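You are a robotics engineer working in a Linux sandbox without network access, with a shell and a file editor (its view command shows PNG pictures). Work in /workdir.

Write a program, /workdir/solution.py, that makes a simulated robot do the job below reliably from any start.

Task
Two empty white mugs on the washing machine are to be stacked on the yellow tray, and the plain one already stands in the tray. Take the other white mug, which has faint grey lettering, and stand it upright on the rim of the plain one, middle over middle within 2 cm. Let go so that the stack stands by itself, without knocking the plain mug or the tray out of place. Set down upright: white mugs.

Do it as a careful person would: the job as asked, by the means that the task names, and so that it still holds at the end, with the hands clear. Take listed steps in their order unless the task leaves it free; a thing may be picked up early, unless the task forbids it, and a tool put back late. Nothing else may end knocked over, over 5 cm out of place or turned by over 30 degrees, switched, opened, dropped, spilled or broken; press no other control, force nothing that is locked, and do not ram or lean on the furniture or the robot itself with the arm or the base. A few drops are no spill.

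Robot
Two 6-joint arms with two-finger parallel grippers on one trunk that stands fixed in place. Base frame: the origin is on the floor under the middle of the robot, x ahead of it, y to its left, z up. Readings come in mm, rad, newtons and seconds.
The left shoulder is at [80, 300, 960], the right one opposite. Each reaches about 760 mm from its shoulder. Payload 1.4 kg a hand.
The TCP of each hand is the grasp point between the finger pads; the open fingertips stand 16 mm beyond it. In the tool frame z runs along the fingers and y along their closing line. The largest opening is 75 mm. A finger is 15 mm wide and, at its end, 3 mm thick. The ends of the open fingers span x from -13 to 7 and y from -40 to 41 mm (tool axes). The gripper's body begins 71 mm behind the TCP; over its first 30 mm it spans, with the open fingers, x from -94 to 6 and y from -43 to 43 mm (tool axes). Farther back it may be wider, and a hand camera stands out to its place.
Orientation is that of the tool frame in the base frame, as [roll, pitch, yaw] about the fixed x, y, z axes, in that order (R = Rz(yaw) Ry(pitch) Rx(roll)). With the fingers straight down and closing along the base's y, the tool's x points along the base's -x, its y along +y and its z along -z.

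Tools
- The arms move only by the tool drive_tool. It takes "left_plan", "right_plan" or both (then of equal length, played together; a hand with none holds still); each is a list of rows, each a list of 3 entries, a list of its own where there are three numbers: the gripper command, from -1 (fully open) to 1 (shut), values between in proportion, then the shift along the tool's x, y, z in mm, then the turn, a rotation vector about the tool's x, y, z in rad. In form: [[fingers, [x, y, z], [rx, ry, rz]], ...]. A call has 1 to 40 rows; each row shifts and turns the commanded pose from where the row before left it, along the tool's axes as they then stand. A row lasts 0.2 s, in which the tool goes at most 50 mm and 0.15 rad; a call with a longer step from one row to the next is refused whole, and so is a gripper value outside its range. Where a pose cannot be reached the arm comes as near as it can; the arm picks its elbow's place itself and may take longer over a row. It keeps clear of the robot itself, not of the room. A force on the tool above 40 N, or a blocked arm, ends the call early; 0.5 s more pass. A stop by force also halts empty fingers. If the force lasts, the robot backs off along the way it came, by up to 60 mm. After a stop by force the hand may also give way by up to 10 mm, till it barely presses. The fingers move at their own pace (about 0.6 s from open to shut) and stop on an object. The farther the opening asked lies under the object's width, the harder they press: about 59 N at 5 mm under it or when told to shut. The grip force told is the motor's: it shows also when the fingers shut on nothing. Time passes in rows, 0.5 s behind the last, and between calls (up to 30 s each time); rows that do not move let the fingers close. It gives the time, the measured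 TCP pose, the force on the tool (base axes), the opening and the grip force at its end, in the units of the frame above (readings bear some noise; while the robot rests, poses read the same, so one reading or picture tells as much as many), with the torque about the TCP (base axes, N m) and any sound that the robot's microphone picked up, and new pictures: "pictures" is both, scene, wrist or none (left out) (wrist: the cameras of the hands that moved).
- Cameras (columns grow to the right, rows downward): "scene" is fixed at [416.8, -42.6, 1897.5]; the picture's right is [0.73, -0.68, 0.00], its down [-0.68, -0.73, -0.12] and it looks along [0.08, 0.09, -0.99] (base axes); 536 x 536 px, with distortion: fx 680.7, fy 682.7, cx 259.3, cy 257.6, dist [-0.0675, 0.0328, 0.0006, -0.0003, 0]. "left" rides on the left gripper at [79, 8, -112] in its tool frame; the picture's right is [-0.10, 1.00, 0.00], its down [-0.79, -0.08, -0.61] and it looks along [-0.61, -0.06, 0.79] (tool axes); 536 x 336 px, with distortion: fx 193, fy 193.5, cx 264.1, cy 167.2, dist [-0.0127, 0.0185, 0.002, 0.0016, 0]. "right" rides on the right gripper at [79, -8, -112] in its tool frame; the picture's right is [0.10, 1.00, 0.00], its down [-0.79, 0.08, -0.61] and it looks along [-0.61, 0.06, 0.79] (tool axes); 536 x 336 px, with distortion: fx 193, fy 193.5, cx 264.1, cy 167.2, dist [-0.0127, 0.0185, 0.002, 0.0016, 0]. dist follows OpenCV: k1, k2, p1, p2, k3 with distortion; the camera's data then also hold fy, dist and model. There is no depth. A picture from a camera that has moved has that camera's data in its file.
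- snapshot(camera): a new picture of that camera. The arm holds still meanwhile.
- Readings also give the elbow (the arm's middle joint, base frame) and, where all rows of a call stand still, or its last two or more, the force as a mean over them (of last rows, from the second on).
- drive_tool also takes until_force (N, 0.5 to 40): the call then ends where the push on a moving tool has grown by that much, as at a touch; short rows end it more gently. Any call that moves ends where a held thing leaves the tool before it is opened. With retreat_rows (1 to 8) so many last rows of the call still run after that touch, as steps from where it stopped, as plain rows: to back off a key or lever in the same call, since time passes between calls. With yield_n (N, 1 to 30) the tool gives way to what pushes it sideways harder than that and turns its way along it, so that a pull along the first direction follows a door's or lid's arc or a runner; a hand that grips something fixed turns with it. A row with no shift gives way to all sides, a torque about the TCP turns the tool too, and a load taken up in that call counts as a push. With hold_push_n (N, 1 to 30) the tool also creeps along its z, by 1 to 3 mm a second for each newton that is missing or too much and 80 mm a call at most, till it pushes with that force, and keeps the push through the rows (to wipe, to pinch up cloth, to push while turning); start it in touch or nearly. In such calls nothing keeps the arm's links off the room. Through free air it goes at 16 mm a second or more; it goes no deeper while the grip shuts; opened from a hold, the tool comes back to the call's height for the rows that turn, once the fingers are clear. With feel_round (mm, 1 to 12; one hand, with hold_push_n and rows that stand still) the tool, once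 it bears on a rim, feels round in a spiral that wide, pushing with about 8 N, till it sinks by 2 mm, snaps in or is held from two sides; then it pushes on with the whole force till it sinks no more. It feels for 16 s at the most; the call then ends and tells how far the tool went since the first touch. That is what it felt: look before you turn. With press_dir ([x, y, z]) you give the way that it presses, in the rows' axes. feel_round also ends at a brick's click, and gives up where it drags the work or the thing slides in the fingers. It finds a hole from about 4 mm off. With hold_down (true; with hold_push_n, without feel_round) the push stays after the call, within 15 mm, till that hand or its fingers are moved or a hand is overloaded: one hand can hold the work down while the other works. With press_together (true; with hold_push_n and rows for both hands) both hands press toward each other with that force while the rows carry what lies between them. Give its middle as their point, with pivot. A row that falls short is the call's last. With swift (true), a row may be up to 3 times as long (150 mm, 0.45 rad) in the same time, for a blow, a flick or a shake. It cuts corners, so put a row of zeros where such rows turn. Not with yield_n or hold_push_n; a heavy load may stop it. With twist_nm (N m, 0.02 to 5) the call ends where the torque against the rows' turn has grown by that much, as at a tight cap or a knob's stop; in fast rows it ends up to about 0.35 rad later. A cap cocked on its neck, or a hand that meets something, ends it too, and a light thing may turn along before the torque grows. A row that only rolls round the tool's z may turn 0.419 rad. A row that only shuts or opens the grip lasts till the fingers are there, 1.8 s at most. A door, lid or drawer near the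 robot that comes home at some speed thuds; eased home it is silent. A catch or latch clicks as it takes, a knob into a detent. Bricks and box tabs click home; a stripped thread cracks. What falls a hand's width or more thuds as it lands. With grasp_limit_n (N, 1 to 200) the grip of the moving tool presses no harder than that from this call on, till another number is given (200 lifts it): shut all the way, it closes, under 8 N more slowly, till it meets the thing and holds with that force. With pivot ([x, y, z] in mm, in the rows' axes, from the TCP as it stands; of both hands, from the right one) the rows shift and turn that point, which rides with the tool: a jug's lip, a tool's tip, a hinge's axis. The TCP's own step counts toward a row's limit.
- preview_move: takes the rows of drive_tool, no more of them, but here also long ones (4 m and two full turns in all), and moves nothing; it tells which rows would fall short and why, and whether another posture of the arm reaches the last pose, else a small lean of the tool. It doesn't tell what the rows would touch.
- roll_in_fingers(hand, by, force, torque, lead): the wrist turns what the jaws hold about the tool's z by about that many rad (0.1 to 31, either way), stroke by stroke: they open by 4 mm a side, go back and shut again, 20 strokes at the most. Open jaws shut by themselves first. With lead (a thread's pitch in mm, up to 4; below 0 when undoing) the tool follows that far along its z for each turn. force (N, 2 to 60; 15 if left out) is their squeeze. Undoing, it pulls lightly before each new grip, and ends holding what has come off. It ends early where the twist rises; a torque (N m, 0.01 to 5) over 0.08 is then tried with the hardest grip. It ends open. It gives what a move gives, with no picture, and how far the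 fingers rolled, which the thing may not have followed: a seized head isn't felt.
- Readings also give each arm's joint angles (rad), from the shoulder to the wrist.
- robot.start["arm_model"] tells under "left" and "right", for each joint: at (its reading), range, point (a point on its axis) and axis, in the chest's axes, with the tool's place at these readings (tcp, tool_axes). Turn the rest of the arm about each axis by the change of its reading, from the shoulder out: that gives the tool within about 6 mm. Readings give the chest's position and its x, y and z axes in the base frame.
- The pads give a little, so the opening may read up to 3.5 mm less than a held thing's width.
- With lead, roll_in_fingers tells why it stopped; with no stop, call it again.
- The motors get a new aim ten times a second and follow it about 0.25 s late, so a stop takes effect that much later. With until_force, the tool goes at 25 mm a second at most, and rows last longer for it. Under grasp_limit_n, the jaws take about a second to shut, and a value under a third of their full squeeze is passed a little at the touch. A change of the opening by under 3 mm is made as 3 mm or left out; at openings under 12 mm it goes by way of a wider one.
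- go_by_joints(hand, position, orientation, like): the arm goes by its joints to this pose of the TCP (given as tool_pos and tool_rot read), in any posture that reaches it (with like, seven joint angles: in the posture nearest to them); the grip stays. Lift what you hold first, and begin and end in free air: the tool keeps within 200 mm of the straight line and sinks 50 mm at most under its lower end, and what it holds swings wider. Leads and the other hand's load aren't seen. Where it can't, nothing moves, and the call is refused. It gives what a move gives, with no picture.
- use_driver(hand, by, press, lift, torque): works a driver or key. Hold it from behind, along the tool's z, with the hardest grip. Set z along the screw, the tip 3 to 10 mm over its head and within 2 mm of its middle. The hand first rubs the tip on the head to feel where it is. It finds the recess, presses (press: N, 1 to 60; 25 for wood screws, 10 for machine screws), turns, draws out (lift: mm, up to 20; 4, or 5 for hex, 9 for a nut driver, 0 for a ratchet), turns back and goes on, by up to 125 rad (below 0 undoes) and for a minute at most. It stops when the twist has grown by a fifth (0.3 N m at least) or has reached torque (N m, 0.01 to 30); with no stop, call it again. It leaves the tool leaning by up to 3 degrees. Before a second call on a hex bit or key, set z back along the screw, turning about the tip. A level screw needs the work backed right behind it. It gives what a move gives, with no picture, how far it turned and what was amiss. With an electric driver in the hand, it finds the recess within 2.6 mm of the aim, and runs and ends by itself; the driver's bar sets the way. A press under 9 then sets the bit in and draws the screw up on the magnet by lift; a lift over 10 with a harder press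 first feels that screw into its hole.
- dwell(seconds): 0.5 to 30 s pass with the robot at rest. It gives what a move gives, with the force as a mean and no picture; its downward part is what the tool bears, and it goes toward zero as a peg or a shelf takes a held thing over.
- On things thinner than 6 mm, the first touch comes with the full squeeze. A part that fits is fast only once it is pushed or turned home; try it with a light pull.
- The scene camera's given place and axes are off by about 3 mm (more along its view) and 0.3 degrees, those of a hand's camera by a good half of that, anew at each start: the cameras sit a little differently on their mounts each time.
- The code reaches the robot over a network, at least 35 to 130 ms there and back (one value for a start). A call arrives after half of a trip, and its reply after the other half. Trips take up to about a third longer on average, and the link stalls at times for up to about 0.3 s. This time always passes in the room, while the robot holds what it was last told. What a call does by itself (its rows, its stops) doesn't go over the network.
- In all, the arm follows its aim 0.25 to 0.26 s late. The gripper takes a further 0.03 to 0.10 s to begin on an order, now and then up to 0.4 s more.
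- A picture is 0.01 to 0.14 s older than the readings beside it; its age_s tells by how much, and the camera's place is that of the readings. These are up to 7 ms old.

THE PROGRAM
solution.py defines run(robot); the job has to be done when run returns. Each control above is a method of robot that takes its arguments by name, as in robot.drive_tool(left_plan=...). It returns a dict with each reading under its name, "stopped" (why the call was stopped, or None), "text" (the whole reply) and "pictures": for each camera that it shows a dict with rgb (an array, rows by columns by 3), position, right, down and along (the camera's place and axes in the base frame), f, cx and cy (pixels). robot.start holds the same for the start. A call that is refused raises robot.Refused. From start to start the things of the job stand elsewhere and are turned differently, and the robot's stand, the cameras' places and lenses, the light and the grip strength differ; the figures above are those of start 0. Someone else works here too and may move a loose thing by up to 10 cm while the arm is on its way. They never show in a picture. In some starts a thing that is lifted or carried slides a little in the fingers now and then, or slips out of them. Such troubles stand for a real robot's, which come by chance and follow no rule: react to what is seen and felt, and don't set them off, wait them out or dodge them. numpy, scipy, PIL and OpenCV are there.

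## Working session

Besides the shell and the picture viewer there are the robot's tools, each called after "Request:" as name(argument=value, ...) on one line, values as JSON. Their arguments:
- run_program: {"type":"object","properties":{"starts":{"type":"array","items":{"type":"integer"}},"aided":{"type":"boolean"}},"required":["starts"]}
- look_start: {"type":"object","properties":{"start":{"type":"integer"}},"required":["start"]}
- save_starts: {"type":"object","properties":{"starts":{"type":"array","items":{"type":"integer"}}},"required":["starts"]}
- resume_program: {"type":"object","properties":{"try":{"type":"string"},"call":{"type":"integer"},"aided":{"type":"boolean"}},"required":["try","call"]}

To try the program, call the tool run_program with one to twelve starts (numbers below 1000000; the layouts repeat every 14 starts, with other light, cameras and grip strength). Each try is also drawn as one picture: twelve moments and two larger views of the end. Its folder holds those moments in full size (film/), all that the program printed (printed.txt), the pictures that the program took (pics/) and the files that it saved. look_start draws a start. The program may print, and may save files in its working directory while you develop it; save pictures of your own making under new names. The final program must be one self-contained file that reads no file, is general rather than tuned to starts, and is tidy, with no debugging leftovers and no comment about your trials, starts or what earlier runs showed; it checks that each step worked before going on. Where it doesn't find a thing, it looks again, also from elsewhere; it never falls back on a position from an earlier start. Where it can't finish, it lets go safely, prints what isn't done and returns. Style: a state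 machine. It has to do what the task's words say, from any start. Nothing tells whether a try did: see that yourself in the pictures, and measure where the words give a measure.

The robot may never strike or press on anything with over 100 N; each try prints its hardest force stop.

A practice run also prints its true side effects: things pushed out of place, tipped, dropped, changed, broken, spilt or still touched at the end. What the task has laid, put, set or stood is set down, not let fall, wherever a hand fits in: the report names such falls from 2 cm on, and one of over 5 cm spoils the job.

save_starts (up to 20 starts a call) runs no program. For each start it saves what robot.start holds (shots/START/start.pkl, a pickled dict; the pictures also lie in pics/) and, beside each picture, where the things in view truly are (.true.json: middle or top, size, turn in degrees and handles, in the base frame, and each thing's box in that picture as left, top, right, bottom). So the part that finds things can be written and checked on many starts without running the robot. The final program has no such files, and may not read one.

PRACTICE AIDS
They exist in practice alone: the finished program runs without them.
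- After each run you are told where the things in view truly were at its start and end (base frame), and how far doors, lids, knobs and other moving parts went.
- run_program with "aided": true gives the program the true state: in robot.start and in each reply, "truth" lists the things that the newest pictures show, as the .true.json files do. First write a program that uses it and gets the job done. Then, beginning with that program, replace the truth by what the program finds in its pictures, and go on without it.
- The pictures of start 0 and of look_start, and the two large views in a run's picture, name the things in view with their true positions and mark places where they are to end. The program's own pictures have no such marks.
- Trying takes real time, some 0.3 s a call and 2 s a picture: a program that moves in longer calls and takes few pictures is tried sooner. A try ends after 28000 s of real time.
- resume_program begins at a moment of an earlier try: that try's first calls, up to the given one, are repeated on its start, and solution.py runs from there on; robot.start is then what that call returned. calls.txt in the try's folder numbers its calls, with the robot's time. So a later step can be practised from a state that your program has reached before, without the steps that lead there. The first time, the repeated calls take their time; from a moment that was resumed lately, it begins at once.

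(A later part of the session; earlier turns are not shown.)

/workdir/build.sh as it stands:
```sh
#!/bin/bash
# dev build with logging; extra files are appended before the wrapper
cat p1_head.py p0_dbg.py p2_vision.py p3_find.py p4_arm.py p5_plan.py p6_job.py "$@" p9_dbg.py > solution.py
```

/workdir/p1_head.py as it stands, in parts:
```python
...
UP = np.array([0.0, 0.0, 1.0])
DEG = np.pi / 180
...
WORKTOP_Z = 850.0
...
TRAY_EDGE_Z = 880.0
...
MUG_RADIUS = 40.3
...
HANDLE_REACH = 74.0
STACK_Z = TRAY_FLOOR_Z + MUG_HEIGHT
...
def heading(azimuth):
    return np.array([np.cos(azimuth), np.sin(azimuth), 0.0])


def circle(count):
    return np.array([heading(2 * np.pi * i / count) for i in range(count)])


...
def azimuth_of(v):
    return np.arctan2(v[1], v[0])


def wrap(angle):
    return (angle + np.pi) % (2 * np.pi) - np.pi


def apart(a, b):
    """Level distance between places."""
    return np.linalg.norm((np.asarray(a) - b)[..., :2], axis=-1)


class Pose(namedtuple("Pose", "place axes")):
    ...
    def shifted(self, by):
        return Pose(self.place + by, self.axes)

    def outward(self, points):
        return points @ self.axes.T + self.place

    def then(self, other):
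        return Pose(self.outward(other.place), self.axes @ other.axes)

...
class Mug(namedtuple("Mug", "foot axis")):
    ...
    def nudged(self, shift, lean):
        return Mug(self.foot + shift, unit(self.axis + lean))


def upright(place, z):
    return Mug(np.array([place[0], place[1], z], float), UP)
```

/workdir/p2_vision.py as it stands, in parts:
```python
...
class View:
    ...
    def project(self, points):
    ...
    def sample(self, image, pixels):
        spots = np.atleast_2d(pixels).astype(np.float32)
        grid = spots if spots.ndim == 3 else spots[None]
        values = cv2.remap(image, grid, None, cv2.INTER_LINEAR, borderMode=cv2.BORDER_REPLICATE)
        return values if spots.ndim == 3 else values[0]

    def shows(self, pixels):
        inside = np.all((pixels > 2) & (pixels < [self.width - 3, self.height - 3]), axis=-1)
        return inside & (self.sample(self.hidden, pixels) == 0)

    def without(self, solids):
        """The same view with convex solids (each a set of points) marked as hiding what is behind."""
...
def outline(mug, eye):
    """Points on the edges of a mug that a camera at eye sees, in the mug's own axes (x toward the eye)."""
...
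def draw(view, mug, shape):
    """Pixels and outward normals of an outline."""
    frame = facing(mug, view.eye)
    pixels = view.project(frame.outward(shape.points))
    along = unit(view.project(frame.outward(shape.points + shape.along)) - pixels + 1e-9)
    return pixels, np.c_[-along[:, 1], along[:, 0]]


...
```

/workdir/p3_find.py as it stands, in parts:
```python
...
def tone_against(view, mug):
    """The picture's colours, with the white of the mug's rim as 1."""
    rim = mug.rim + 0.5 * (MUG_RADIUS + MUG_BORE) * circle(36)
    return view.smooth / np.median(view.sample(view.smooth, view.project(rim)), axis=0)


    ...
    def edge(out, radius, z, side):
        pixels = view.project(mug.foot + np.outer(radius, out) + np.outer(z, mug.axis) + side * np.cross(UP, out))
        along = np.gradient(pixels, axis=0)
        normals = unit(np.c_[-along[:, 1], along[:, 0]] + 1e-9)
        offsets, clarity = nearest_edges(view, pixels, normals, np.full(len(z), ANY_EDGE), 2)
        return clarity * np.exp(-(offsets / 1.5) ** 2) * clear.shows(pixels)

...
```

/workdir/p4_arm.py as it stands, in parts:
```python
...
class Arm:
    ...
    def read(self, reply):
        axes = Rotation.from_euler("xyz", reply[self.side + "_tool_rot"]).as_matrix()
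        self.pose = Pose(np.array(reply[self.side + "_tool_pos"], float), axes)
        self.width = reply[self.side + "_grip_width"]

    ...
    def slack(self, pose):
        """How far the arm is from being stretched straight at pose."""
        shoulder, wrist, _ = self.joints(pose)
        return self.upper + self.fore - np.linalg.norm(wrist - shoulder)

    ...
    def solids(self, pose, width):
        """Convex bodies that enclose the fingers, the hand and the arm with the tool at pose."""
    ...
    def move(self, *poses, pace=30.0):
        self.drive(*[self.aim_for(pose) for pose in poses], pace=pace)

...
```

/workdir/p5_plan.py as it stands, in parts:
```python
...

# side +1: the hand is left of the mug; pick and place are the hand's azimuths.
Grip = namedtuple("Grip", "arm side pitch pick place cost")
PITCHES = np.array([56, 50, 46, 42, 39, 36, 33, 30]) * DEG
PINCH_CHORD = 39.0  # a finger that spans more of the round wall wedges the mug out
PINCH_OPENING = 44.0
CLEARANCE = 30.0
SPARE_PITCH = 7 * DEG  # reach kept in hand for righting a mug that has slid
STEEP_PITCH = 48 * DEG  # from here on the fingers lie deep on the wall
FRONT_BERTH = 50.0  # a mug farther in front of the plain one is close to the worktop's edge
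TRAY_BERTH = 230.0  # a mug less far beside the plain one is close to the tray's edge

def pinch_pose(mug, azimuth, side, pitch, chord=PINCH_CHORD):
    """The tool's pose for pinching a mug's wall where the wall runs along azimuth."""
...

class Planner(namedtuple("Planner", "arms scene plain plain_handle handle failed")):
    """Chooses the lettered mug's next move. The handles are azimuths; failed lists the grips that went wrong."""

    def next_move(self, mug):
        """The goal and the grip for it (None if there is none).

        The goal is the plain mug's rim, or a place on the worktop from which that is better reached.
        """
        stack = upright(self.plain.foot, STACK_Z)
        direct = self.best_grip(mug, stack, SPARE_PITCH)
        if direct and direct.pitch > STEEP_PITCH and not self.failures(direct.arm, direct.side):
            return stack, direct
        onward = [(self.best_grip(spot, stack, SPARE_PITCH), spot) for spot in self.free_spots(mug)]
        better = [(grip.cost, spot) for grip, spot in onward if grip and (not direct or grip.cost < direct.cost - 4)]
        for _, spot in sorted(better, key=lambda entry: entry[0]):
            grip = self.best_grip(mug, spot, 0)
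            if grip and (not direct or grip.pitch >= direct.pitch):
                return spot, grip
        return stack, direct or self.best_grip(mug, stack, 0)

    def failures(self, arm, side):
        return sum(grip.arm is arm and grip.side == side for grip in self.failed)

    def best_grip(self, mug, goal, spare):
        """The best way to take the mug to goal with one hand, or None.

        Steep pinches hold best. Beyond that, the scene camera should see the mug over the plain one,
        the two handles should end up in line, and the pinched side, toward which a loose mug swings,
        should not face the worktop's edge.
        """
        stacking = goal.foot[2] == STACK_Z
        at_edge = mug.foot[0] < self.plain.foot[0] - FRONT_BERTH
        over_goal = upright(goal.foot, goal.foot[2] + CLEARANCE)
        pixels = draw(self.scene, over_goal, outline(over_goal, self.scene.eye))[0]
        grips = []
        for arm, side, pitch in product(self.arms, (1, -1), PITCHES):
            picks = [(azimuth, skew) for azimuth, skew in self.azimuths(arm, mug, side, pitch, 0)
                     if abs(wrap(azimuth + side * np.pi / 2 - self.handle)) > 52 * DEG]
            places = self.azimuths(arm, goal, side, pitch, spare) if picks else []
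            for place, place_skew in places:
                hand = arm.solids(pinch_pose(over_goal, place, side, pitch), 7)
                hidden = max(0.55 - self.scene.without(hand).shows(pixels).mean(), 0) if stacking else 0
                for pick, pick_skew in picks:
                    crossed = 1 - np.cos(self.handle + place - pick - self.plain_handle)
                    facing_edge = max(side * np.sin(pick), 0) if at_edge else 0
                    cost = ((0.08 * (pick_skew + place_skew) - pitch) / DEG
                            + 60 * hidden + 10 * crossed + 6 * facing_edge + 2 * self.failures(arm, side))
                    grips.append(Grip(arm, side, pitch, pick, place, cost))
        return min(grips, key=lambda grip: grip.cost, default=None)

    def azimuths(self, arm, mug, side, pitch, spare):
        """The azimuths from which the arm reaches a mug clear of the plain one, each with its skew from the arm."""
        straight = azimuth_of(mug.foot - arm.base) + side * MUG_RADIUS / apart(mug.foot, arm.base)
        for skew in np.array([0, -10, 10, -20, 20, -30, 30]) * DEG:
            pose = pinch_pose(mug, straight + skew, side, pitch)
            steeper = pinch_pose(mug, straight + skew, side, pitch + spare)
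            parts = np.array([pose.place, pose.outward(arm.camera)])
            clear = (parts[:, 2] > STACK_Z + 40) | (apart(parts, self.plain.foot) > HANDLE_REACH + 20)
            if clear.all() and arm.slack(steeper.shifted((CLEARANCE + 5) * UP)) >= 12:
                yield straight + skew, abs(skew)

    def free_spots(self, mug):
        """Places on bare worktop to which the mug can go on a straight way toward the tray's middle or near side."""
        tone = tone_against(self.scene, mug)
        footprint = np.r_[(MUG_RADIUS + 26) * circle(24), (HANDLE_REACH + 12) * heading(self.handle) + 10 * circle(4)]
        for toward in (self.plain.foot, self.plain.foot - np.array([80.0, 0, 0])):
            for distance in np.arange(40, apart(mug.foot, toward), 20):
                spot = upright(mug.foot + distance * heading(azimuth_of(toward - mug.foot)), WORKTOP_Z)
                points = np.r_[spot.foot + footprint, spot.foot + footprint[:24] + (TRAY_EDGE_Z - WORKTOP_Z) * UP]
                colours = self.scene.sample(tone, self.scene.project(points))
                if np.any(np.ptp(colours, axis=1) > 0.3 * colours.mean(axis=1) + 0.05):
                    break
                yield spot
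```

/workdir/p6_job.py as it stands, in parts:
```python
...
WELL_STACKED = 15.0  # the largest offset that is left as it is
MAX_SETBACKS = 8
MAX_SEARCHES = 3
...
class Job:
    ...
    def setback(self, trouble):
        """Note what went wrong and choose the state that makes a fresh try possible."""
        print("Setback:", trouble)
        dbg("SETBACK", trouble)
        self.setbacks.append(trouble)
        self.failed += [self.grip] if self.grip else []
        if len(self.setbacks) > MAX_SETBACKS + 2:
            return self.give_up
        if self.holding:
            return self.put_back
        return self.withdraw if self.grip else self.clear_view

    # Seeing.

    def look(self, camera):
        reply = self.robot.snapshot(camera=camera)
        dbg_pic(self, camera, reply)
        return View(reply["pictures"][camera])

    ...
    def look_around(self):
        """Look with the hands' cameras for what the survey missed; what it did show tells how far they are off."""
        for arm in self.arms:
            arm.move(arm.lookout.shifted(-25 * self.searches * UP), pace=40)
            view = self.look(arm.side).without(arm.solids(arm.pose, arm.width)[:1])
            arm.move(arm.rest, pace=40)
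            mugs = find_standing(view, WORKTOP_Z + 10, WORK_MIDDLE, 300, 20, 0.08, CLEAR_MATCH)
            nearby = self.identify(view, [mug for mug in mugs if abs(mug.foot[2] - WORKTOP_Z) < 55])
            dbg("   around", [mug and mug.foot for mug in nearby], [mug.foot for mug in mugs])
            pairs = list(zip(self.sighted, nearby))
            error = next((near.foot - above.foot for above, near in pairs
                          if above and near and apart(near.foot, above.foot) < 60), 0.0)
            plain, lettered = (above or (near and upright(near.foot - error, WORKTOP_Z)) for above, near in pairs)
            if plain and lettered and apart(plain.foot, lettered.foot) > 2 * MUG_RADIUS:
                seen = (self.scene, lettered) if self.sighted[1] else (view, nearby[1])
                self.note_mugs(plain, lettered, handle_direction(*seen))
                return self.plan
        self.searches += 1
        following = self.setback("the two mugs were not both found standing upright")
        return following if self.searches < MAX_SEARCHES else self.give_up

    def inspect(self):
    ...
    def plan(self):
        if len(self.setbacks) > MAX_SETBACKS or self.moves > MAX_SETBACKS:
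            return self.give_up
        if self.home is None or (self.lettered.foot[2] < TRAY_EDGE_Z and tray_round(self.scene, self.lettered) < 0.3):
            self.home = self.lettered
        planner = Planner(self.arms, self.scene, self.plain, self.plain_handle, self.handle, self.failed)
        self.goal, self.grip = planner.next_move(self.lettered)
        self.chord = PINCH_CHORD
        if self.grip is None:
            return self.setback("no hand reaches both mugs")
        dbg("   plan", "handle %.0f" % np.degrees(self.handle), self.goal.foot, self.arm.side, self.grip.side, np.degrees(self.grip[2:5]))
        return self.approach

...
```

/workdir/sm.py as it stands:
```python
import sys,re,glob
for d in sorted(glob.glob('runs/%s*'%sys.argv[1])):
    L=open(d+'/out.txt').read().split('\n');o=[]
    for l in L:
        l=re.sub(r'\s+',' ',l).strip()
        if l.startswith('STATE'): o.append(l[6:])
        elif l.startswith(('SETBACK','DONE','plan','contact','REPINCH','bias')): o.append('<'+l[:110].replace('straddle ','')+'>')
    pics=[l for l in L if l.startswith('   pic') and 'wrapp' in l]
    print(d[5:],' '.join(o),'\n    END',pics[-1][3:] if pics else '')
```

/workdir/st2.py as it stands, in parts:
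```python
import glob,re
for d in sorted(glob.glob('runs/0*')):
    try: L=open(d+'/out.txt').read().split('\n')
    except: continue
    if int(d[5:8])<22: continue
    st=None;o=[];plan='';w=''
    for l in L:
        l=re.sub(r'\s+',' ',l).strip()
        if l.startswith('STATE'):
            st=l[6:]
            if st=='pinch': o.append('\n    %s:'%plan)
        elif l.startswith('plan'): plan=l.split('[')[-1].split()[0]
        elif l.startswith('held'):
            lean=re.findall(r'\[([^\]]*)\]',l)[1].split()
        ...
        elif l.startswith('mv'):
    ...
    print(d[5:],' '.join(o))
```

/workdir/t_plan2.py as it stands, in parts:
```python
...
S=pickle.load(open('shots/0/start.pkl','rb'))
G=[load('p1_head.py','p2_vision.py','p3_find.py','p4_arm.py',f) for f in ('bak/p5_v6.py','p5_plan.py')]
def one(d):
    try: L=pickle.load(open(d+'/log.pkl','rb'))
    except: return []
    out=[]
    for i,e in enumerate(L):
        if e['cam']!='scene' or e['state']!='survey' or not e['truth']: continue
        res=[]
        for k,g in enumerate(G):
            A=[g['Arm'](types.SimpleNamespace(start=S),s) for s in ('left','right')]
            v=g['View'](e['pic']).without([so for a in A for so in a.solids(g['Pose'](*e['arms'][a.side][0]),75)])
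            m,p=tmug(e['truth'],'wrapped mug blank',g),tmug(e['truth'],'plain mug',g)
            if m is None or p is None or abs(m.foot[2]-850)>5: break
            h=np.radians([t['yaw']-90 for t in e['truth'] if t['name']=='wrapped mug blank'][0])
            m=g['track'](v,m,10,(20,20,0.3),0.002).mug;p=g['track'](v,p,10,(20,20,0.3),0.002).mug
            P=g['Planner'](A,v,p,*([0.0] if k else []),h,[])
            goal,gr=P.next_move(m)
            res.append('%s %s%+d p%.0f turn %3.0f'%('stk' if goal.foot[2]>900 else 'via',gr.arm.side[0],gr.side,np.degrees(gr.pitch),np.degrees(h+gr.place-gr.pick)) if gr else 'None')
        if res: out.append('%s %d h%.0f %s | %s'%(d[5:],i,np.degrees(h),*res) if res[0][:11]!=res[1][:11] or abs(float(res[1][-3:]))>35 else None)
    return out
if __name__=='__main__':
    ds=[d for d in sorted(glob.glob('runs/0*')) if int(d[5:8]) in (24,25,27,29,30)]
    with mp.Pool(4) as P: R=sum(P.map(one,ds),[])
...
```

```bash
cd /workdir; python3 sm.py 031 | cut -c1-1300 | sed 's/approach straddle//g; s/<bias[^>]*>//g; s/the arm halted (stopped in//g'; grep -v "lost\|fit hand" runs/031_start140/out.txt | cut -c1-170 | head -90; python3 st2.py | sed -n '/^031/,$p'
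```

```text
031_start125 clear_view survey plan <plan handle 3 [500.6 82.2 951. ] left 1 [ 50. -30.3 -21.6]> approach <SETBACK the hand's camera did not find the mug where it had been seen> withdraw survey plan <plan handle 0 [ 480.5 -108.1 850. ] right 1 [56. 15.7 29.5]>   pinch lift carry align lower release withdraw survey plan <plan handle 18 [500.6 82.2 951. ] left 1 [ 50. -10.3 -21.6]>   pinch lift carry align lower <contact gap -2.6> release withdraw survey inspect <DONE 2.1177742265990362> 
    END pic 25 scene  wrapp [499 78 951] yaw 2 tilt 0 plain [500 80 854] yaw 0 tilt 0
031_start140 clear_view survey plan <plan handle 0 [609.3 129.5 951. ] left 1 [ 33. -34.4 -13.2]> approach <SETBACK the hand's camera did not find the mug where it had been seen> withdraw survey plan <plan handle 0 [613.2 -71.5 850. ] right -1 [46. 14.8 18.6]>   pinch lift <SETBACK  row 7 (right hand): the held thing left the tool; the commanded pose is now> withdraw survey plan <plan handle -3 [618.1 -73.6 850. ] right 1 [46. 22.1 25.9]>   pinch lift <SETBACK  row 8 (right hand): the held thing left the tool; the commanded pose is now> withdraw survey plan <SETBACK no hand reaches both mugs> clear_view survey plan <SETBACK no hand reaches both mugs> clear_view survey plan <SETBACK no hand reaches both mugs> clear_view survey plan <SETBACK no hand reaches both mugs> clear_view survey plan <SETBACK no hand reaches both mugs> clear_view survey plan <SETBACK no hand reaches both mugs> clear_view survey plan give_up 
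    END pic 20 scene  wrapp [616 -85 850] yaw 3 tilt 0 plain [600 130 854] yaw 0 tilt 0
031_start142 clear_view survey plan <plan handle 0 [493.5 -71.8 850. ] right -1 [56. 6.7 23. ]>   pinch lift carry align lower release withdraw survey plan <plan handle 9 [498.6 129. 951. ] left 1 [ 56. -15.9 3.6]>   pinch lift <SETBACK  row 9 (left hand): the held thing left the tool; the commanded pose is now > withdraw survey plan <plan handle 12 [498.6 129. 951. ] left 1 [56. -6.9 3.6]>  <SETBACK the mug was lost from its place as the fingers came down> withdraw survey plan <plan handle 9 [540.7 -72.3 850. ] right 1 [56. 23.3 29.7]>   pinch lift carry align lower release withdraw survey plan <plan handle 33 [498.6 129. 951. ] left 1 [ 46. -3.7 -16.4]>   pinch lift carry align lower <contact gap -1.4> release withdraw survey inspect <DONE 1.53415094419696> 
    END pic 43 scene  wrapp [499 128 951] yaw 23 tilt 0 plain [500 130 854] yaw 0 tilt 0
031_start57 clear_view survey plan <plan handle 0 [ 462.2 -164.9 850. ] right 1 [56. 16. 24.]>   pinch lift carry align lower release withdraw survey plan <plan handle 18 [ 459.1 -125.2 850. ] right 1 [56. 23.8 29. ]>   pinch lift carry align lower release withdraw survey plan <plan handle 30 [504.1 82.7 951. ] right -1 [30. 38.4 36.8]>   pinch lift <SETBACK  row 9 (right hand): the held thing left the tool; the commanded pose is now> withdraw survey plan <plan handle 27 [504.1 82.7 951. ] right -1 [30. 32.4 36.8]>   pinch lift carry align lower <contact gap 4.5> release withdraw survey inspect <DONE 8.34789483038068> 
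    END pic 44 scene  wrapp [508 82 951] yaw 22 tilt 0 plain [500 80 854] yaw 0 tilt 0
031_start61 clear_view survey plan <plan handle 0 [472.6 -73. 850. ] right 1 [56. 25.5 33.7]>   pinch lift carry align lower release withdraw survey plan <plan handle 9 [499.5 129.5 951. ] left 1 [ 56. -17.5 3.7]>   pinch lift carry align lower <contact gap -0.8> release withdraw survey inspect <DONE 0.6612313844363225> 
    END pic 25 scene  wrapp [500 130 951] yaw 26 tilt 0 plain [500 130 854] yaw 0 tilt 0
031_start74 clear_view survey plan <plan handle 3 [505.1 126.1 951. ] left 1 [ 50. -29.5 -26.5]>   pinch lift <SETBACK  row 10 (left hand): the held thing left the tool; the commanded pose is now> withdraw survey plan <plan handle 9 [505.2 126.1 951. ] left 1 [ 50. -23. -26.5]>   pinch lift carry align lower <contact gap -0.2> release withdraw survey inspect <DONE 0.9523614472915769> 
    END pic 21 scene  wrapp [500 130 951] yaw 9 tilt 0 plain [500 130 854] yaw 0 tilt 0
031_start75 clear_view survey plan <plan handle 0 [474.3 -74.4 850. ] right 1 [56. 25.3 33.5]>   pinch lift carry align lower release withdraw survey plan <plan handle 15 [500.9 126.9 951. ] left 1 [ 50. -17.9 -16.6]>   pinch lift carry <SETBACK  row 7 (left hand): the held thing left the tool; the commanded pose is now > withdraw survey plan <plan handle 21 [500.9 128. 951. ] left 1 [ 50. -8.1 -16.4]>   pinch lift carry align lower <contact gap -1.5> release withdraw survey inspect <DONE 2.8770571625801518> 
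    END pic 30 scene  wrapp [502 129 951] yaw 23 tilt 0 plain [500 131 854] yaw 0 tilt 0
031_start82 clear_view survey plan <plan handle 0 [499.5 126. 951. ] left 1 [ 50. -35.2 -16.7]>   pinch lift <SETBACK  row 7 (left hand): the held thing left the tool; the commanded pose is now > withdraw survey plan <plan handle 6 [499.5 125.9 951. ] left -1 [ 50. -41.5 -36.5]>   pinch lift carry align lower <contact gap 1.2> release withdraw survey inspect <DONE 5.308415205436033> 
    END pic 20 scene  wrapp [505 130 951] yaw 8 tilt 0 plain [500 130 854] yaw 0 tilt 0
STATE clear_view
   mv l 1.8 [ 309.   331.3 1006.5] lag [ 0.9 -1.5 -1.6] [-0.3 -0.9 -0.1] F [ 2.  -2.1  1.8] w 75.0 slack 158  
   mv r 3.6 [ 313.7 -330.3 1004.8] lag [-3.6 -0.2  0.1] [0.4 0.5 0.2] F [1.3 1.1 0.8] w 75.0 slack 158  
STATE survey
   pic 0 scene  wrapp [565 -97 850] yaw 0 tilt 0 plain [600 130 854] yaw 0 tilt 0
   survey [610.5 130.1 850. ] [573.4 -99.9 850. ]
STATE plan
   plan handle 0 [609.3 129.5 951. ] left 1 [ 33.  -34.4 -13.2]
STATE approach
   mv l 9.1 [ 555.9  -42.9 1025.3] lag [ 1.5 -1.6 -3.5] [ 0.1  0.  -0.4] F [-0.9 -0.3 -0.2] w 43.9 slack 53  
   pic 1 left  wrapp [620 -105 850] yaw 0 tilt 0 plain [600 130 854] yaw 0 tilt 0
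SETBACK the hand's camera did not find the mug where it had been seen
STATE withdraw
   mv l 15.1 [ 312.1  329.2 1001. ] lag [-0.4 -0.7  0.4] [-0.1  0.1  0. ] F [ 1.7 -0.3  1.9] w 43.9 slack 160  
STATE survey
   pic 2 scene  wrapp [620 -105 850] yaw 0 tilt 0 plain [600 130 854] yaw 0 tilt 0
   survey [610.4 130.2 850. ] [ 628.7 -108.4  850. ]
STATE plan
   plan handle 0 [613.2 -71.5 850. ] right -1 [46.  14.8 18.6]
STATE approach
   mv r 20.1 [ 591.7 -157.7 1013.6] lag [-0.3  0.8  2.3] [-0.1 -0.5  0.3] F [ 2.5 -0.3  1.5] w 43.9 slack 42  
   pic 3 right  wrapp [620 -105 850] yaw 0 tilt 0 plain [600 130 854] yaw 0 tilt 0
STATE straddle
   mv r 22.0 [ 617.6 -145.5  980. ] lag [ 3.5  1.  -3.6] [0.2 0.3 0. ] F [-6.3 -0.5 -1.5] w 43.9 slack 25  
   mv r 23.2 [ 622.6 -143.5  974.1] lag [ 1.9  0.5 -3.6] [ 0.3  0.4 -0.2] F [-5.8  0.1 -2.5] w 43.9 slack 21  
   pic 4 right  wrapp [620 -105 850] yaw 0 tilt 0 plain [600 130 854] yaw 0 tilt 0
   straddle miss [-10.7  -2.5  46.6]
   mv r 25.3 [ 633.3 -141.   944.8] lag [-0.5  0.4 -8.9] [0.3 0.6 0. ] F [ 1.9 -0.4  1.2] w 43.9 slack 28  
   mv r 26.5 [ 630.3 -141.3  932. ] lag [ 0.1 -0.3 -1.4] [ 0.2 -0.1  0.2] F [ 2.7 -0.1  1. ] w 43.9 slack 31  
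   mv r 27.7 [ 630.7 -141.2  934.2] lag [ 0.3 -0.9  3.9] [ 0.1 -0.7  0.2] F [-3.4  0.3 -2.9] w 43.9 slack 31  
   mv r 29.0 [ 631.5 -142.5  934.8] lag [ 0.1 -0.1  8.6] [ 0.  -0.9  0.1] F [8.8 0.8 1.2] w 43.9 slack 31  
   mv r 30.0 [ 630.6 -141.4  937. ] lag [ 0.5 -0.6 11.1] [ 0.1 -1.1 -0.1] F [-0.2 -0.5 -2.3] w 43.9 slack 30  
   pic 5 right  wrapp [620 -105 850] yaw 0 tilt 0 plain [600 130 854] yaw 0 tilt 0
   straddle miss [-5.2  0.3  9.3]
   mv r 31.7 [ 634.3 -142.7  941. ] lag [ 2.2 -0.  -2.2] [-0.2  0.  -0.1] F [-13.7   0.6  -2.8] w 43.9 slack 28  
   mv r 33.2 [ 636.9 -141.3  931.8] lag [ 1.  -0.2 -6.2] [-0.4  0.7 -0.2] F [4.9 0.2 1.5] w 43.9 slack 26  
   mv r 34.2 [ 637.1 -141.4  926.7] lag [-0.4 -0.1 -5.2] [-0.1  0.5 -0.1] F [-8.1 -0.6 -1.5] w 43.9 slack 26  
   pic 6 right  wrapp [620 -105 850] yaw 0 tilt 0 plain [600 130 854] yaw 0 tilt 0
   straddle miss [ 0.7 -0.8 -0.4]
   bias [ 9.8 -1.9  6.2] [3.5 0.7]
STATE pinch
   mv r 36.4 [ 637.4 -140.2  927.7] lag [-1.  -1.2 -6.2] [-0.5  0.8 -0. ] F [-2.5 -0.   1.5] w 5.5 slack 26  
   pic 7 right  wrapp [624 -104 851] yaw -4 tilt 1 plain [600 130 854] yaw 0 tilt 0
   held [-1.3 37.  13.4] [-0.6  0.4] depth 13.7
STATE lift
   mv r 39.9 [ 641.7 -142.4  978.6] lag [-1.6  2.1 18.9] [ 0.3 -1.8  0.4] F [-0.1  0.5  0. ] w 0.0 slack 9 stopped in row 7 (right hand): the held thing left the tool; th
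SETBACK the arm halted (stopped in row 7 (right hand): the held thing left the tool; the commanded pose is now the measured one)
STATE withdraw
   mv r 41.8 [ 590.2 -156.   985.1] lag [ 3.3  1.1 18.3] [-0.  -2.5 -0.2] F [-2.9 -0.1 -3.9] w 0.0 slack 65  
   mv r 44.6 [ 314.  -330.7 1025.8] lag [-0.7  1.3 -2.6] [-0.   0.1  0.3] F [ 0.7  0.6 -0.5] w 44.5 slack 148  
STATE survey
   pic 8 scene  wrapp [625 -107 850] yaw -3 tilt 0 plain [600 130 854] yaw 0 tilt 0
   survey [610.4 130.3 850. ] [ 634.1 -110.3  850. ]
STATE plan
   plan handle -3 [618.1 -73.6 850. ] right 1 [46.  22.1 25.9]
STATE approach
   mv r 49.9 [ 576.4  -95.1 1011.8] lag [2.  2.7 1.4] [-0.3 -0.   0.4] F [2.7 0.4 1.2] w 44.5 slack 39  
   pic 9 right  wrapp [625 -107 850] yaw -3 tilt 0 plain [600 130 854] yaw 0 tilt 0
STATE straddle
   mv r 52.0 [605.5 -77.  979. ] lag [ 1.4  3.  -3.8] [ 0.2  0.7 -0.1] F [-4.   0.2 -0.3] w 44.5 slack 15  
   mv r 53.3 [605.4 -76.3 975.4] lag [ 0.6  2.7 -5.4] [ 0.3  0.9 -0.2] F [ 0.1 -0.   1.9] w 44.5 slack 15  
   pic 10 right  wrapp [625 -107 850] yaw -3 tilt 0 plain [600 130 854] yaw 0 tilt 0
   straddle miss [-10.   -4.4  48. ]
   mv r 55.4 [612.2 -71.7 941.4] lag [ 1.2  1.1 -7.5] [ 0.4  0.6 -0.3] F [ 0.5 -0.2  0.6] w 44.5 slack 20  
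   pic 11 right  wrapp [625 -107 850] yaw -3 tilt 0 plain [600 130 854] yaw 0 tilt 0
   straddle miss [-5.   0.2 14.1]
   mv r 57.4 [617.7 -71.  928.2] lag [ 0.4  0.4 -8.4] [ 0.3  0.7 -0.4] F [ 0.7 -0.8  1.3] w 44.5 slack 22  
   pic 12 right  wrapp [625 -107 850] yaw -3 tilt 0 plain [600 130 854] yaw 0 tilt 0
   straddle miss [-0.9  2.3  0.8]
   bias [ 9.4 -0.8  6.7] [3.5 0.5]
STATE pinch
   mv r 59.5 [617.8 -71.  927.7] lag [ 0.3  0.5 -7.9] [ 0.1  0.8 -0.4] F [-0.9  0.2  1.9] w 5.1 slack 22  
   pic 13 right  wrapp [627 -101 852] yaw 1 tilt 2 plain [600 130 854] yaw 0 tilt 0
   held [ -0.2 -33.1  13.9] [-0.3  1.9] depth 12.8
STATE lift
   mv r 62.0 [619.2 -69.1 976.2] lag [-1.7 -0.8 19.6] [-0.5 -2.  -0.2] F [ 0.3  1.  -2.1] w 0.0 slack 8 stopped in row 8 (right hand): the held thing left the tool; the c
SETBACK the arm halted (stopped in row 8 (right hand): the held thing left the tool; the commanded pose is now the measured one)
STATE withdraw
   mv r 63.8 [569.2 -90.4 987.7] lag [ 4.4 -0.7 15.3] [-0.2 -2.2  0.1] F [-2.   0.2 -3.8] w 0.0 slack 64  
   mv r 66.8 [ 315.5 -329.5 1020. ] lag [-0.9 -1.9  0.2] [0.3 0.3 0.1] F [1.6 0.8 1.8] w 43.7 slack 149  
STATE survey
   pic 14 scene  wrapp [616 -85 850] yaw 3 tilt 0 plain [600 130 854] yaw 0 tilt 0
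   survey [610.4 130.2 850. ] [624.7 -87.6 850. ]
STATE plan
SETBACK no hand reaches both mugs
STATE clear_view
   mv l 70.0 [ 309.7  329.3 1000.9] lag [ 0.  -0.1  4.4] [-0.3 -0.5  0.3] F [ 1.3 -1.1 -0.6] w 43.9 slack 158  
   mv r 71.2 [ 308.1 -329.7 1008.6] lag [ 1.1 -2.1 -3.5] [ 0.3  0.5 -0.1] F [0.6 0.8 1. ] w 43.7 slack 157  
STATE survey
   pic 15 scene  wrapp [616 -85 850] yaw 3 tilt 0 plain [600 130 854] yaw 0 tilt 0
031_start125 
    56.: p20/0/5.9 l19/-0/5.9 a20/-1/5.9 
    50.: p17/0/7.4 l18/-0/7.0 c17/-0/7.0 a18/-2/7.0 a18/-2/7.0 l18/-2/7.0
031_start140 
    46.: p14/-1/5.5 **SLIP lift row 7** 
    46.: p13/-0/5.1 **SLIP lift row 8**
031_start142 
    56.: p21/0/5.0 l21/-1/5.0 a21/-1/5.0 
    56.: p19/1/6.5 **SLIP lift row 9** 
    56.: p17/0/6.0 l16/-5/5.5 a16/-5/5.5 a16/-5/5.5 
    46.: p15/-1/6.7 l14/-1/6.7 c15/-1/6.7 a12/-7/6.0 a13/-8/6.0 l13/-8/6.0
031_start57 
    56.: p22/0/6.8 l22/-0/6.4 a22/-1/6.4 a21/-3/6.0 
    56.: p23/-1/6.4 l23/-2/6.4 a22/-2/6.4 a23/-1/6.4 
    30.: p7/-1/6.4 **SLIP lift row 9** 
    30.: p4/0/5.6 l4/0/5.6 c4/-0/5.6 a2/-6/3.6 a3/-7/3.6 a3/-8/3.2 l3/-7/3.2
031_start61 
    56.: p21/-0/5.6 l21/-2/5.6 a21/-2/5.6 a21/-1/5.6 
    56.: p20/-0/5.9 l20/-1/5.9 c20/-1/5.9 a20/-1/5.9 a21/-1/5.6 l21/-1/5.6
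031_start74 
    50.: p19/-0/7.1 **SLIP lift row 10** 
    50.: p15/-0/6.2 l15/-1/6.2 c15/-1/6.2 a16/-2/6.2 a16/-1/6.2 l16/-1/6.2
031_start75 
    56.: p20/-0/4.5 l20/-1/4.5 a20/-1/4.5 
    50.: p18/-1/6.4 l17/-1/6.4 **SLIP carry row 7** 
    50.: p18/-2/6.4 l18/-1/6.4 c18/-2/6.4 a19/-2/6.4 a19/-2/6.4 l19/-1/6.4
031_start82 
    50.: p15/0/6.5 **SLIP lift row 7** 
    50.: p18/-0/7.0 l19/-2/7.0 c18/0/7.0 a18/-3/6.8 a18/-3/6.8 l18/-5/6.3
```

View /workdir/runs/031_start140/film.png

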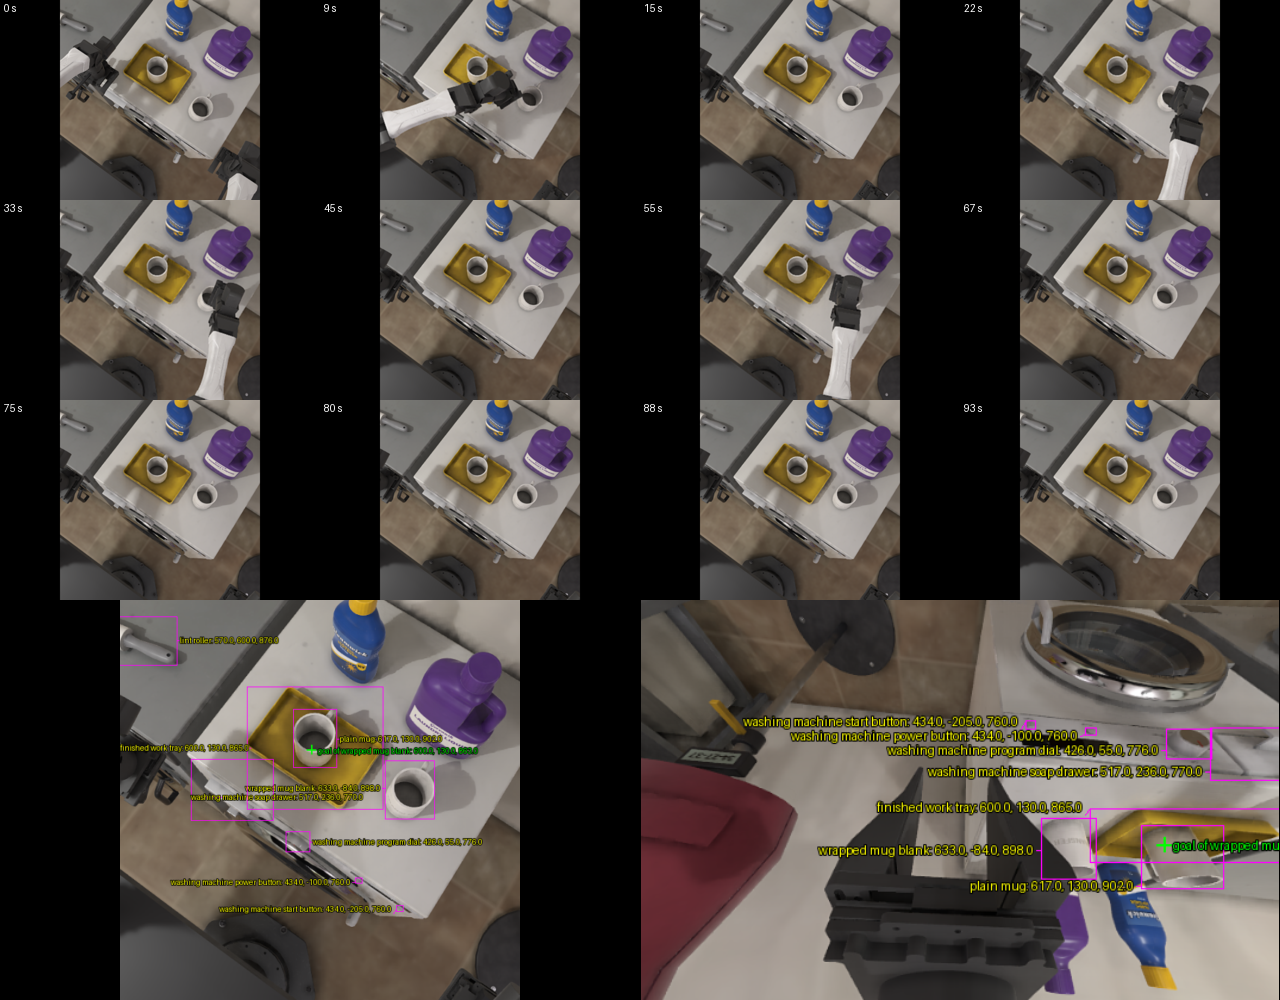

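```bash
cd /workdir; cp p5_plan.py bak/p5_v8.py; cp p6_job.py bak/p6_v8.py
python3 - <<'EOF'
s=open('p5_plan.py').read()
head=s[:s.index('class Planner')]
head=head.replace('''TRAY_BERTH = 230.0''','''TRAY_BERTH = 230.0''').replace('''SPARE_PITCH = 7 * DEG  # reach kept in hand for righting a mug that has slid
''','''SPARE_PITCH = 7 * DEG  # reach kept in hand for righting a mug that has slid
TWIST = 12 * DEG  # by how much a mug may turn as it is pinched and let go
''')
body='''class Planner(namedtuple("Planner", "arms scene plain plain_handle handle failed")):
    """Chooses the lettered mug's next move. The handles are azimuths; failed lists the grips that went wrong."""

    def next_move(self, mug):
        """The goal and the grip for it (None if there is none).

        The goal is the plain mug's rim, or a place on the worktop from which that is better reached.
        """
        stack = upright(self.plain.foot, STACK_Z)
        picks, places = self.holds(mug), self.holds(stack, SPARE_PITCH, watched=True)
        direct = self.best_grip(mug, self.handle, picks, places)
        if direct and direct.pitch > STEEP_PITCH and not self.failures(direct.arm, direct.side):
            return stack, direct
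        best, least = (stack, direct), direct.cost - 4 if direct else np.inf
        for spot in self.free_spots(mug):
            between = self.holds(spot)
            grip = self.best_grip(mug, self.handle, picks, between)
            if grip is None or (direct and grip.pitch < direct.pitch):
                continue
            handle = self.handle + grip.place - grip.pick
            onward = [self.best_grip(spot, handle + twist, between, places) for twist in (-TWIST, TWIST)]
            cost = np.mean([then.cost if then else 0 for then in onward])
            if any(onward) and cost < least:
                best, least = (spot, grip), cost
        if best[1] is None:
            return stack, self.best_grip(mug, self.handle, picks, self.holds(stack, watched=True))
        return best

    def failures(self, arm, side):
        return sum(grip.arm is arm and grip.side == side for grip in self.failed)

    def best_grip(self, mug, handle, picks, places):
        """The best way to take the mug from one of the holds in picks to one in places, or None.

        Steep pinches hold best. Beyond that, the two handles should end up in line, and the
        pinched side, toward which a loose mug swings, should not face the worktop's edge.
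        """
        at_edge = mug.foot[0] < self.plain.foot[0] - FRONT_BERTH
        grips = []
        for arm, side, pitch in picks:
            for (pick, pick_cost), (place, place_cost) in product(picks[arm, side, pitch], places[arm, side, pitch]):
                if abs(wrap(pick + side * np.pi / 2 - handle)) > 52 * DEG:
                    crossed = 1 - np.cos(handle + place - pick - self.plain_handle)
                    facing_edge = max(side * np.sin(pick), 0) if at_edge else 0
                    cost = pick_cost + place_cost + 10 * crossed + 6 * facing_edge + 2 * self.failures(arm, side)
                    grips.append(Grip(arm, side, pitch, pick, place, cost - pitch / DEG))
        return min(grips, key=lambda grip: grip.cost, default=None)

    def holds(self, mug, spare=0.0, watched=False):
        """For each arm, side and pitch: the azimuths from which the mug is reached clear of the plain one, with costs.

        The hand should lie in line with the arm and, if watched, not hide the mug from the scene camera.
        """
        raised = mug.nudged(CLEARANCE * UP, 0)
        pixels = draw(self.scene, raised, outline(raised, self.scene.eye))[0]
        holds = {way: [] for way in product(self.arms, (1, -1), PITCHES)}
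        for (arm, side, pitch), skew in product(holds, SKEWS):
            azimuth = azimuth_of(mug.foot - arm.base) + side * MUG_RADIUS / apart(mug.foot, arm.base) + skew
            if arm.slack(pinch_pose(raised, azimuth, side, pitch + spare).shifted(5 * UP)) < 12:
                continue
            pose = pinch_pose(mug, azimuth, side, pitch)
            parts = np.array([pose.place, pose.outward(arm.camera)])
            if np.any((parts[:, 2] < STACK_Z + 40) & (apart(parts, self.plain.foot) < HANDLE_REACH + 20)):
                continue
            shown = self.scene.without(arm.solids(pose.shifted(CLEARANCE * UP), 7)).shows(pixels).mean() if watched else 1
            holds[arm, side, pitch].append((azimuth, 0.08 * abs(skew) / DEG + 60 * max(0.55 - shown, 0)))
        return holds

    def free_spots(self, mug):
        """Places on bare worktop to which the mug can go on a straight way, toward the tray or its near side."""
        tone = tone_against(self.scene, mug)
        footprint = np.r_[(MUG_RADIUS + 26) * circle(24), (HANDLE_REACH + 12) * heading(self.handle) + 10 * circle(4)]
        near_side = [(self.plain.foot[0] - 80, y, 0) for y in np.linspace(self.plain.foot[1], mug.foot[1], 4)]
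        for toward in (self.plain.foot, *near_side):
            for distance in np.arange(40, apart(toward, mug.foot), 20):
                spot = upright(mug.foot + distance * heading(azimuth_of(toward - mug.foot)), WORKTOP_Z)
                points = np.r_[spot.foot + footprint, spot.foot + footprint[:24] + (TRAY_EDGE_Z - WORKTOP_Z) * UP]
                colours = self.scene.sample(tone, self.scene.project(points))
                if np.any(np.ptp(colours, axis=1) > 0.3 * colours.mean(axis=1) + 0.05):
                    break
                yield spot
'''
head=head.replace('''PINCH_CHORD = 39.0''','''SKEWS = np.array([0, -10, 10, -20, 20, -30, 30]) * DEG
PINCH_CHORD = 39.0''')
open('p5_plan.py','w').write(head+body)
EOF
grep -n "stack, " p5_plan.py
python3 - <<'EOF'
s=open('/workdir/t_plan2.py').read()
s=s.replace("('bak/p5_v6.py','p5_plan.py')","('bak/p5_v8.py','p5_plan.py')").replace("*([0.0] if k else [])","0.0")
s=s.replace("goal,gr=P.next_move(m)","t0=time.process_time();goal,gr=P.next_move(m);t0=time.process_time()-t0")
s=s.replace("np.degrees(h+gr.place-gr.pick)) if gr else 'None')","np.degrees(h+gr.place-gr.pick))+' %s %.1fs'%((goal.foot-p.foot)[:2].round(),t0) if gr else 'None')")
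s=s.replace("'%s %d h%.0f %s | %s'%(d[5:],i,np.degrees(h),*res) if res[0][:11]!=res[1][:11] or abs(float(res[1][-3:]))>35 else None","'%s %d h%.0f %s %s | %s'%(d[5:],i,np.degrees(h),(m.foot-p.foot)[:2].round(),*res) if res[0][:11]!=res[1][:11] or 'via' in res[1] else None")
s=s.replace("(24,25,27,29,30)","(24,27,29,30,31)").replace("if e['cam']!='scene'","if (d.endswith('140') and i>14) or e['cam']!='scene'")
open('/workdir/t_plan3.py','w').write(s)
EOF
time python3 t_plan3.py
```

```text
38:        picks, places = self.holds(mug), self.holds(stack, SPARE_PITCH, watched=True)
41:            return stack, direct
42:        best, least = (stack, direct), direct.cost - 4 if direct else np.inf
54:            return stack, self.best_grip(mug, self.handle, picks, self.holds(stack, watched=True))
104
024_start57 0 h0 [ -33. -307.] via r+1 p56 turn   8 [ -42. -248.] 2.1s | via r+1 p56 turn  11 [ -51. -229.] 1.6s
024_start57 3 h2 [  55. -271.] via r-1 p56 turn  11 [  19. -200.] 1.2s | via r-1 p56 turn  13 [ -45. -205.] 1.4s
024_start57 12 h-13 [  53. -279.] via r+1 p56 turn  -4 [  18. -207.] 1.0s | via r-1 p56 turn   0 [ -62. -199.] 1.3s
024_start57 23 h0 [  21. -205.] stk l+1 p42 turn -13 [0. 0.] 0.2s | via r-1 p56 turn   2 [ -39. -205.] 0.4s
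024_start58 0 h0 [  47. -333.] via r-1 p56 turn  16 [  -3. -203.] 2.4s | via r-1 p56 turn  16 [ -22. -212.] 1.9s
024_start58 3 h3 [ 147. -339.] stk r-1 p30 turn  28 [0. 0.] 0.3s | via r-1 p46 turn  18 [ -50. -241.] 1.8s
024_start61 0 h0 [ -37. -282.] via r+1 p56 turn   8 [ -27. -203.] 1.4s | via r+1 p56 turn   6 [ -29. -222.] 1.5s
024_start61 2 h1 [  15. -292.] via r+1 p56 turn  13 [ -16. -197.] 2.0s | via r+1 p56 turn  13 [ -16. -197.] 1.4s
024_start62 0 h0 [  18. -324.] via r+1 p56 turn  13 [  11. -204.] 1.7s | via r+1 p56 turn  13 [  11. -204.] 2.3s
024_start62 3 h0 [  69. -261.] via r-1 p56 turn   6 [  39. -209.] 0.7s | via r-1 p56 turn   7 [   0. -220.] 1.1s
024_start62 14 h-1 [  45. -207.] stk l+1 p42 turn  -3 [0. 0.] 0.2s | via r-1 p56 turn   5 [ -75. -207.] 0.8s
027_start74 7 h24 [-113. -228.] via r-1 p56 turn  27 [ -96. -192.] 0.7s | via r-1 p56 turn  27 [ -96. -192.] 0.4s
027_start74 10 h25 [-102. -288.] via r-1 p56 turn  26 [ -68. -193.] 1.5s | via r-1 p56 turn  26 [ -68. -193.] 1.5s
027_start75 0 h0 [ -37. -281.] via r+1 p56 turn   8 [ -27. -201.] 1.7s | stk l+1 p46 turn  18 [0. 0.] 1.5s
027_start75 7 h17 [ -20. -255.] via r+1 p56 turn  23 [ -15. -196.] 1.4s | stk l+1 p46 turn  12 [0. 0.] 1.0s
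027_start76 0 h0 [  17. -321.] via r+1 p56 turn  15 [ -17. -206.] 2.2s | via r+1 p56 turn  15 [ -17. -206.] 2.2s
027_start76 2 h2 [ 105. -295.] stk r+1 p33 turn  22 [0. 0.] 0.2s | via r-1 p56 turn  15 [ -36. -220.] 1.8s
027_start77 2 h4 [-118. -304.] via r-1 p56 turn  19 [ -75. -192.] 2.5s | stk l+1 p42 turn   7 [0. 0.] 2.0s
027_start85 0 h0 [ -34. -307.] via r+1 p56 turn  13 [ -49. -208.] 1.8s | via r+1 p56 turn  12 [ -23. -208.] 1.2s
027_start85 14 h10 [  26. -268.] via r-1 p56 turn  20 [  -4. -193.] 0.9s | via r-1 p56 turn  19 [ -15. -199.] 1.1s
030_start125 3 h-1 [-107. -313.] via r-1 p56 turn  15 [ -68. -200.] 2.5s | stk l+1 p42 turn  12 [0. 0.] 2.4s
030_start133 2 h0 [ -89. -278.] via r-1 p56 turn  10 [ -64. -202.] 1.8s | stk l+1 p46 turn   9 [0. 0.] 1.7s
031_start125 2 h0 [ -33. -310.] via r+1 p56 turn  14 [ -20. -190.] 3.0s | via r+1 p56 turn  14 [ -20. -190.] 1.9s
031_start140 2 h0 [  19. -238.] via r-1 p46 turn   4 [   4. -201.] 0.5s | via r-1 p46 turn   4 [  -2. -204.] 0.7s
031_start140 8 h-3 [  25. -240.] via r-1 p46 turn   1 [   9. -203.] 0.4s | via r-1 p46 turn   0 [  -7. -216.] 0.7s
031_start140 14 h3 [  15. -217.] None | via r-1 p46 turn   6 [ -16. -193.] 0.5s
031_start142 0 h0 [  44. -332.] via r-1 p56 turn  16 [  -5. -201.] 2.9s | via r-1 p56 turn  16 [ -25. -210.] 2.7s
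031_start142 18 h10 [  54. -260.] via r+1 p56 turn  16 [  42. -201.] 1.3s | via r-1 p56 turn  19 [   5. -197.] 1.4s
031_start57 0 h0 [ -33. -307.] via r+1 p56 turn   8 [ -42. -248.] 1.7s | via r+1 p56 turn  11 [ -51. -229.] 1.4s
031_start57 11 h15 [ -38. -247.] via r+1 p56 turn  20 [ -45. -208.] 0.9s | stk l+1 p42 turn -11 [0. 0.] 0.7s
031_start57 28 h24 [ -31. -251.] via r+1 p56 turn  29 [ -39. -211.] 0.5s | via r-1 p56 turn  32 [ -62. -199.] 0.6s
031_start61 0 h0 [ -37. -282.] via r+1 p56 turn   8 [ -27. -203.] 2.0s | via r+1 p56 turn   6 [ -29. -222.] 1.5s
031_start75 0 h0 [ -37. -281.] via r+1 p56 turn   8 [ -27. -201.] 2.0s | stk l+1 p46 turn  18 [0. 0.] 1.6s
real	1m58.834s
user	3m36.055s
sys	0m5.868s
```

```bash
cd /workdir; python3 - <<'EOF'
def sub(f,a,b):
    s=open(f).read(); assert s.count(a)==1,(f,a,s.count(a)); open(f,'w').write(s.replace(a,b))
sub('p5_plan.py','''            onward = [self.best_grip(spot, handle + twist, between, places) for twist in (-TWIST, TWIST)]
            cost = np.mean([then.cost if then else 0 for then in onward])
            if any(onward) and cost < least:
                best, least = (spot, grip), cost
        if best[1] is None:
            return stack, self.best_grip(mug, self.handle, picks, self.holds(stack, watched=True))
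        return best
''','''            onward = [self.best_grip(spot, handle + twist, between, places) for twist in (-TWIST, TWIST)]
            cost = np.mean([following.cost if following else 0 for following in onward])
            if cost < least:
                goal, best, least = spot, grip, cost
        return goal, best or self.best_grip(mug, self.handle, picks, self.holds(stack, watched=True))
''')
sub('p5_plan.py','''        best, least = (stack, direct), direct.cost - 4 if direct else np.inf
''','''        goal, best, least = stack, direct, direct.cost - DETOUR_COST if direct else 0
''')
sub('p5_plan.py','''# side +1: the hand is left of the mug; pick and place are the hand's azimuths.
''','''# side +1: the hand is left of the mug; pick and place are the hand's azimuths; cost counts in degrees of pitch, below 0.
''')
sub('p5_plan.py','''FRONT_BERTH = 50.0''','''DETOUR_COST = 4.0  # what setting the mug down on the way has to gain
FRONT_BERTH = 50.0''')
sub('p6_job.py','MAX_SETBACKS = 8','MAX_SETBACKS = 12')
sub('p6_job.py','''        return self.withdraw if self.grip else self.clear_view
''','''        return self.withdraw if self.grip else self.clear_view

    def search_again(self, trouble):
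        """A setback that only a new look can mend."""
        self.searches += 1
        following = self.setback(trouble)
        return following if self.searches < MAX_SEARCHES else self.give_up
''')
sub('p6_job.py','''        self.searches += 1
        following = self.setback("the two mugs were not both found standing upright")
        return following if self.searches < MAX_SEARCHES else self.give_up
''','''        return self.search_again("the two mugs were not both found standing upright")
''')
sub('p6_job.py','''self.setback("no hand reaches both mugs")''','''self.search_again("no hand reaches both mugs")''')
EOF
sed -n 1,60p p5_plan.py; ./build.sh; python3 -c "import ast; ast.parse(open('solution.py').read())"
```

```text
# ---------------------------------------------------------------- planning

# side +1: the hand is left of the mug; pick and place are the hand's azimuths; cost counts in degrees of pitch, below 0.
Grip = namedtuple("Grip", "arm side pitch pick place cost")
PITCHES = np.array([56, 50, 46, 42, 39, 36, 33, 30]) * DEG
SKEWS = np.array([0, -10, 10, -20, 20, -30, 30]) * DEG
PINCH_CHORD = 39.0  # a finger that spans more of the round wall wedges the mug out
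PINCH_OPENING = 44.0
CLEARANCE = 30.0
SPARE_PITCH = 7 * DEG  # reach kept in hand for righting a mug that has slid
TWIST = 12 * DEG  # by how much a mug may turn as it is pinched and let go
STEEP_PITCH = 48 * DEG  # from here on the fingers lie deep on the wall
DETOUR_COST = 4.0  # what setting the mug down on the way has to gain
FRONT_BERTH = 50.0  # a mug farther in front of the plain one is close to the worktop's edge
TRAY_BERTH = 230.0  # a mug less far beside the plain one is close to the tray's edge


def pinch_pose(mug, azimuth, side, pitch, chord=PINCH_CHORD):
    """The tool's pose for pinching a mug's wall where the wall runs along azimuth."""
    ahead = 16 * np.cos(pitch) + 7.5 * np.sin(pitch)
    depth = np.clip((chord - ahead - 7 / np.sin(pitch)) * np.tan(pitch), 3.5, 20.0)
    behind = depth / np.tan(pitch) + 7 / np.sin(pitch)
    place = (0.5 * (behind - ahead) * heading(azimuth) - depth * UP
             + side * 0.5 * (MUG_RADIUS + MUG_BORE - 2) * heading(azimuth + np.pi / 2))
    return Pose(mug.rim, turn_between(UP, mug.axis)).then(Pose(place, slanted(azimuth, pitch)))


class Planner(namedtuple("Planner", "arms scene plain plain_handle handle failed")):
    """Chooses the lettered mug's next move. The handles are azimuths; failed lists the grips that went wrong."""

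    def next_move(self, mug):
        """The goal and the grip for it (None if there is none).

        The goal is the plain mug's rim, or a place on the worktop from which that is better reached.
        """
        stack = upright(self.plain.foot, STACK_Z)
        picks, places = self.holds(mug), self.holds(stack, SPARE_PITCH, watched=True)
        direct = self.best_grip(mug, self.handle, picks, places)
        if direct and direct.pitch > STEEP_PITCH and not self.failures(direct.arm, direct.side):
            return stack, direct
        goal, best, least = stack, direct, direct.cost - DETOUR_COST if direct else 0
        for spot in self.free_spots(mug):
            between = self.holds(spot)
            grip = self.best_grip(mug, self.handle, picks, between)
            if grip is None or (direct and grip.pitch < direct.pitch):
                continue
            handle = self.handle + grip.place - grip.pick
            onward = [self.best_grip(spot, handle + twist, between, places) for twist in (-TWIST, TWIST)]
            cost = np.mean([following.cost if following else 0 for following in onward])
            if cost < least:
                goal, best, least = spot, grip, cost
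        return goal, best or self.best_grip(mug, self.handle, picks, self.holds(stack, watched=True))

    def failures(self, arm, side):
        return sum(grip.arm is arm and grip.side == side for grip in self.failed)

    def best_grip(self, mug, handle, picks, places):
        """The best way to take the mug from one of the holds in picks to one in places, or None.
```

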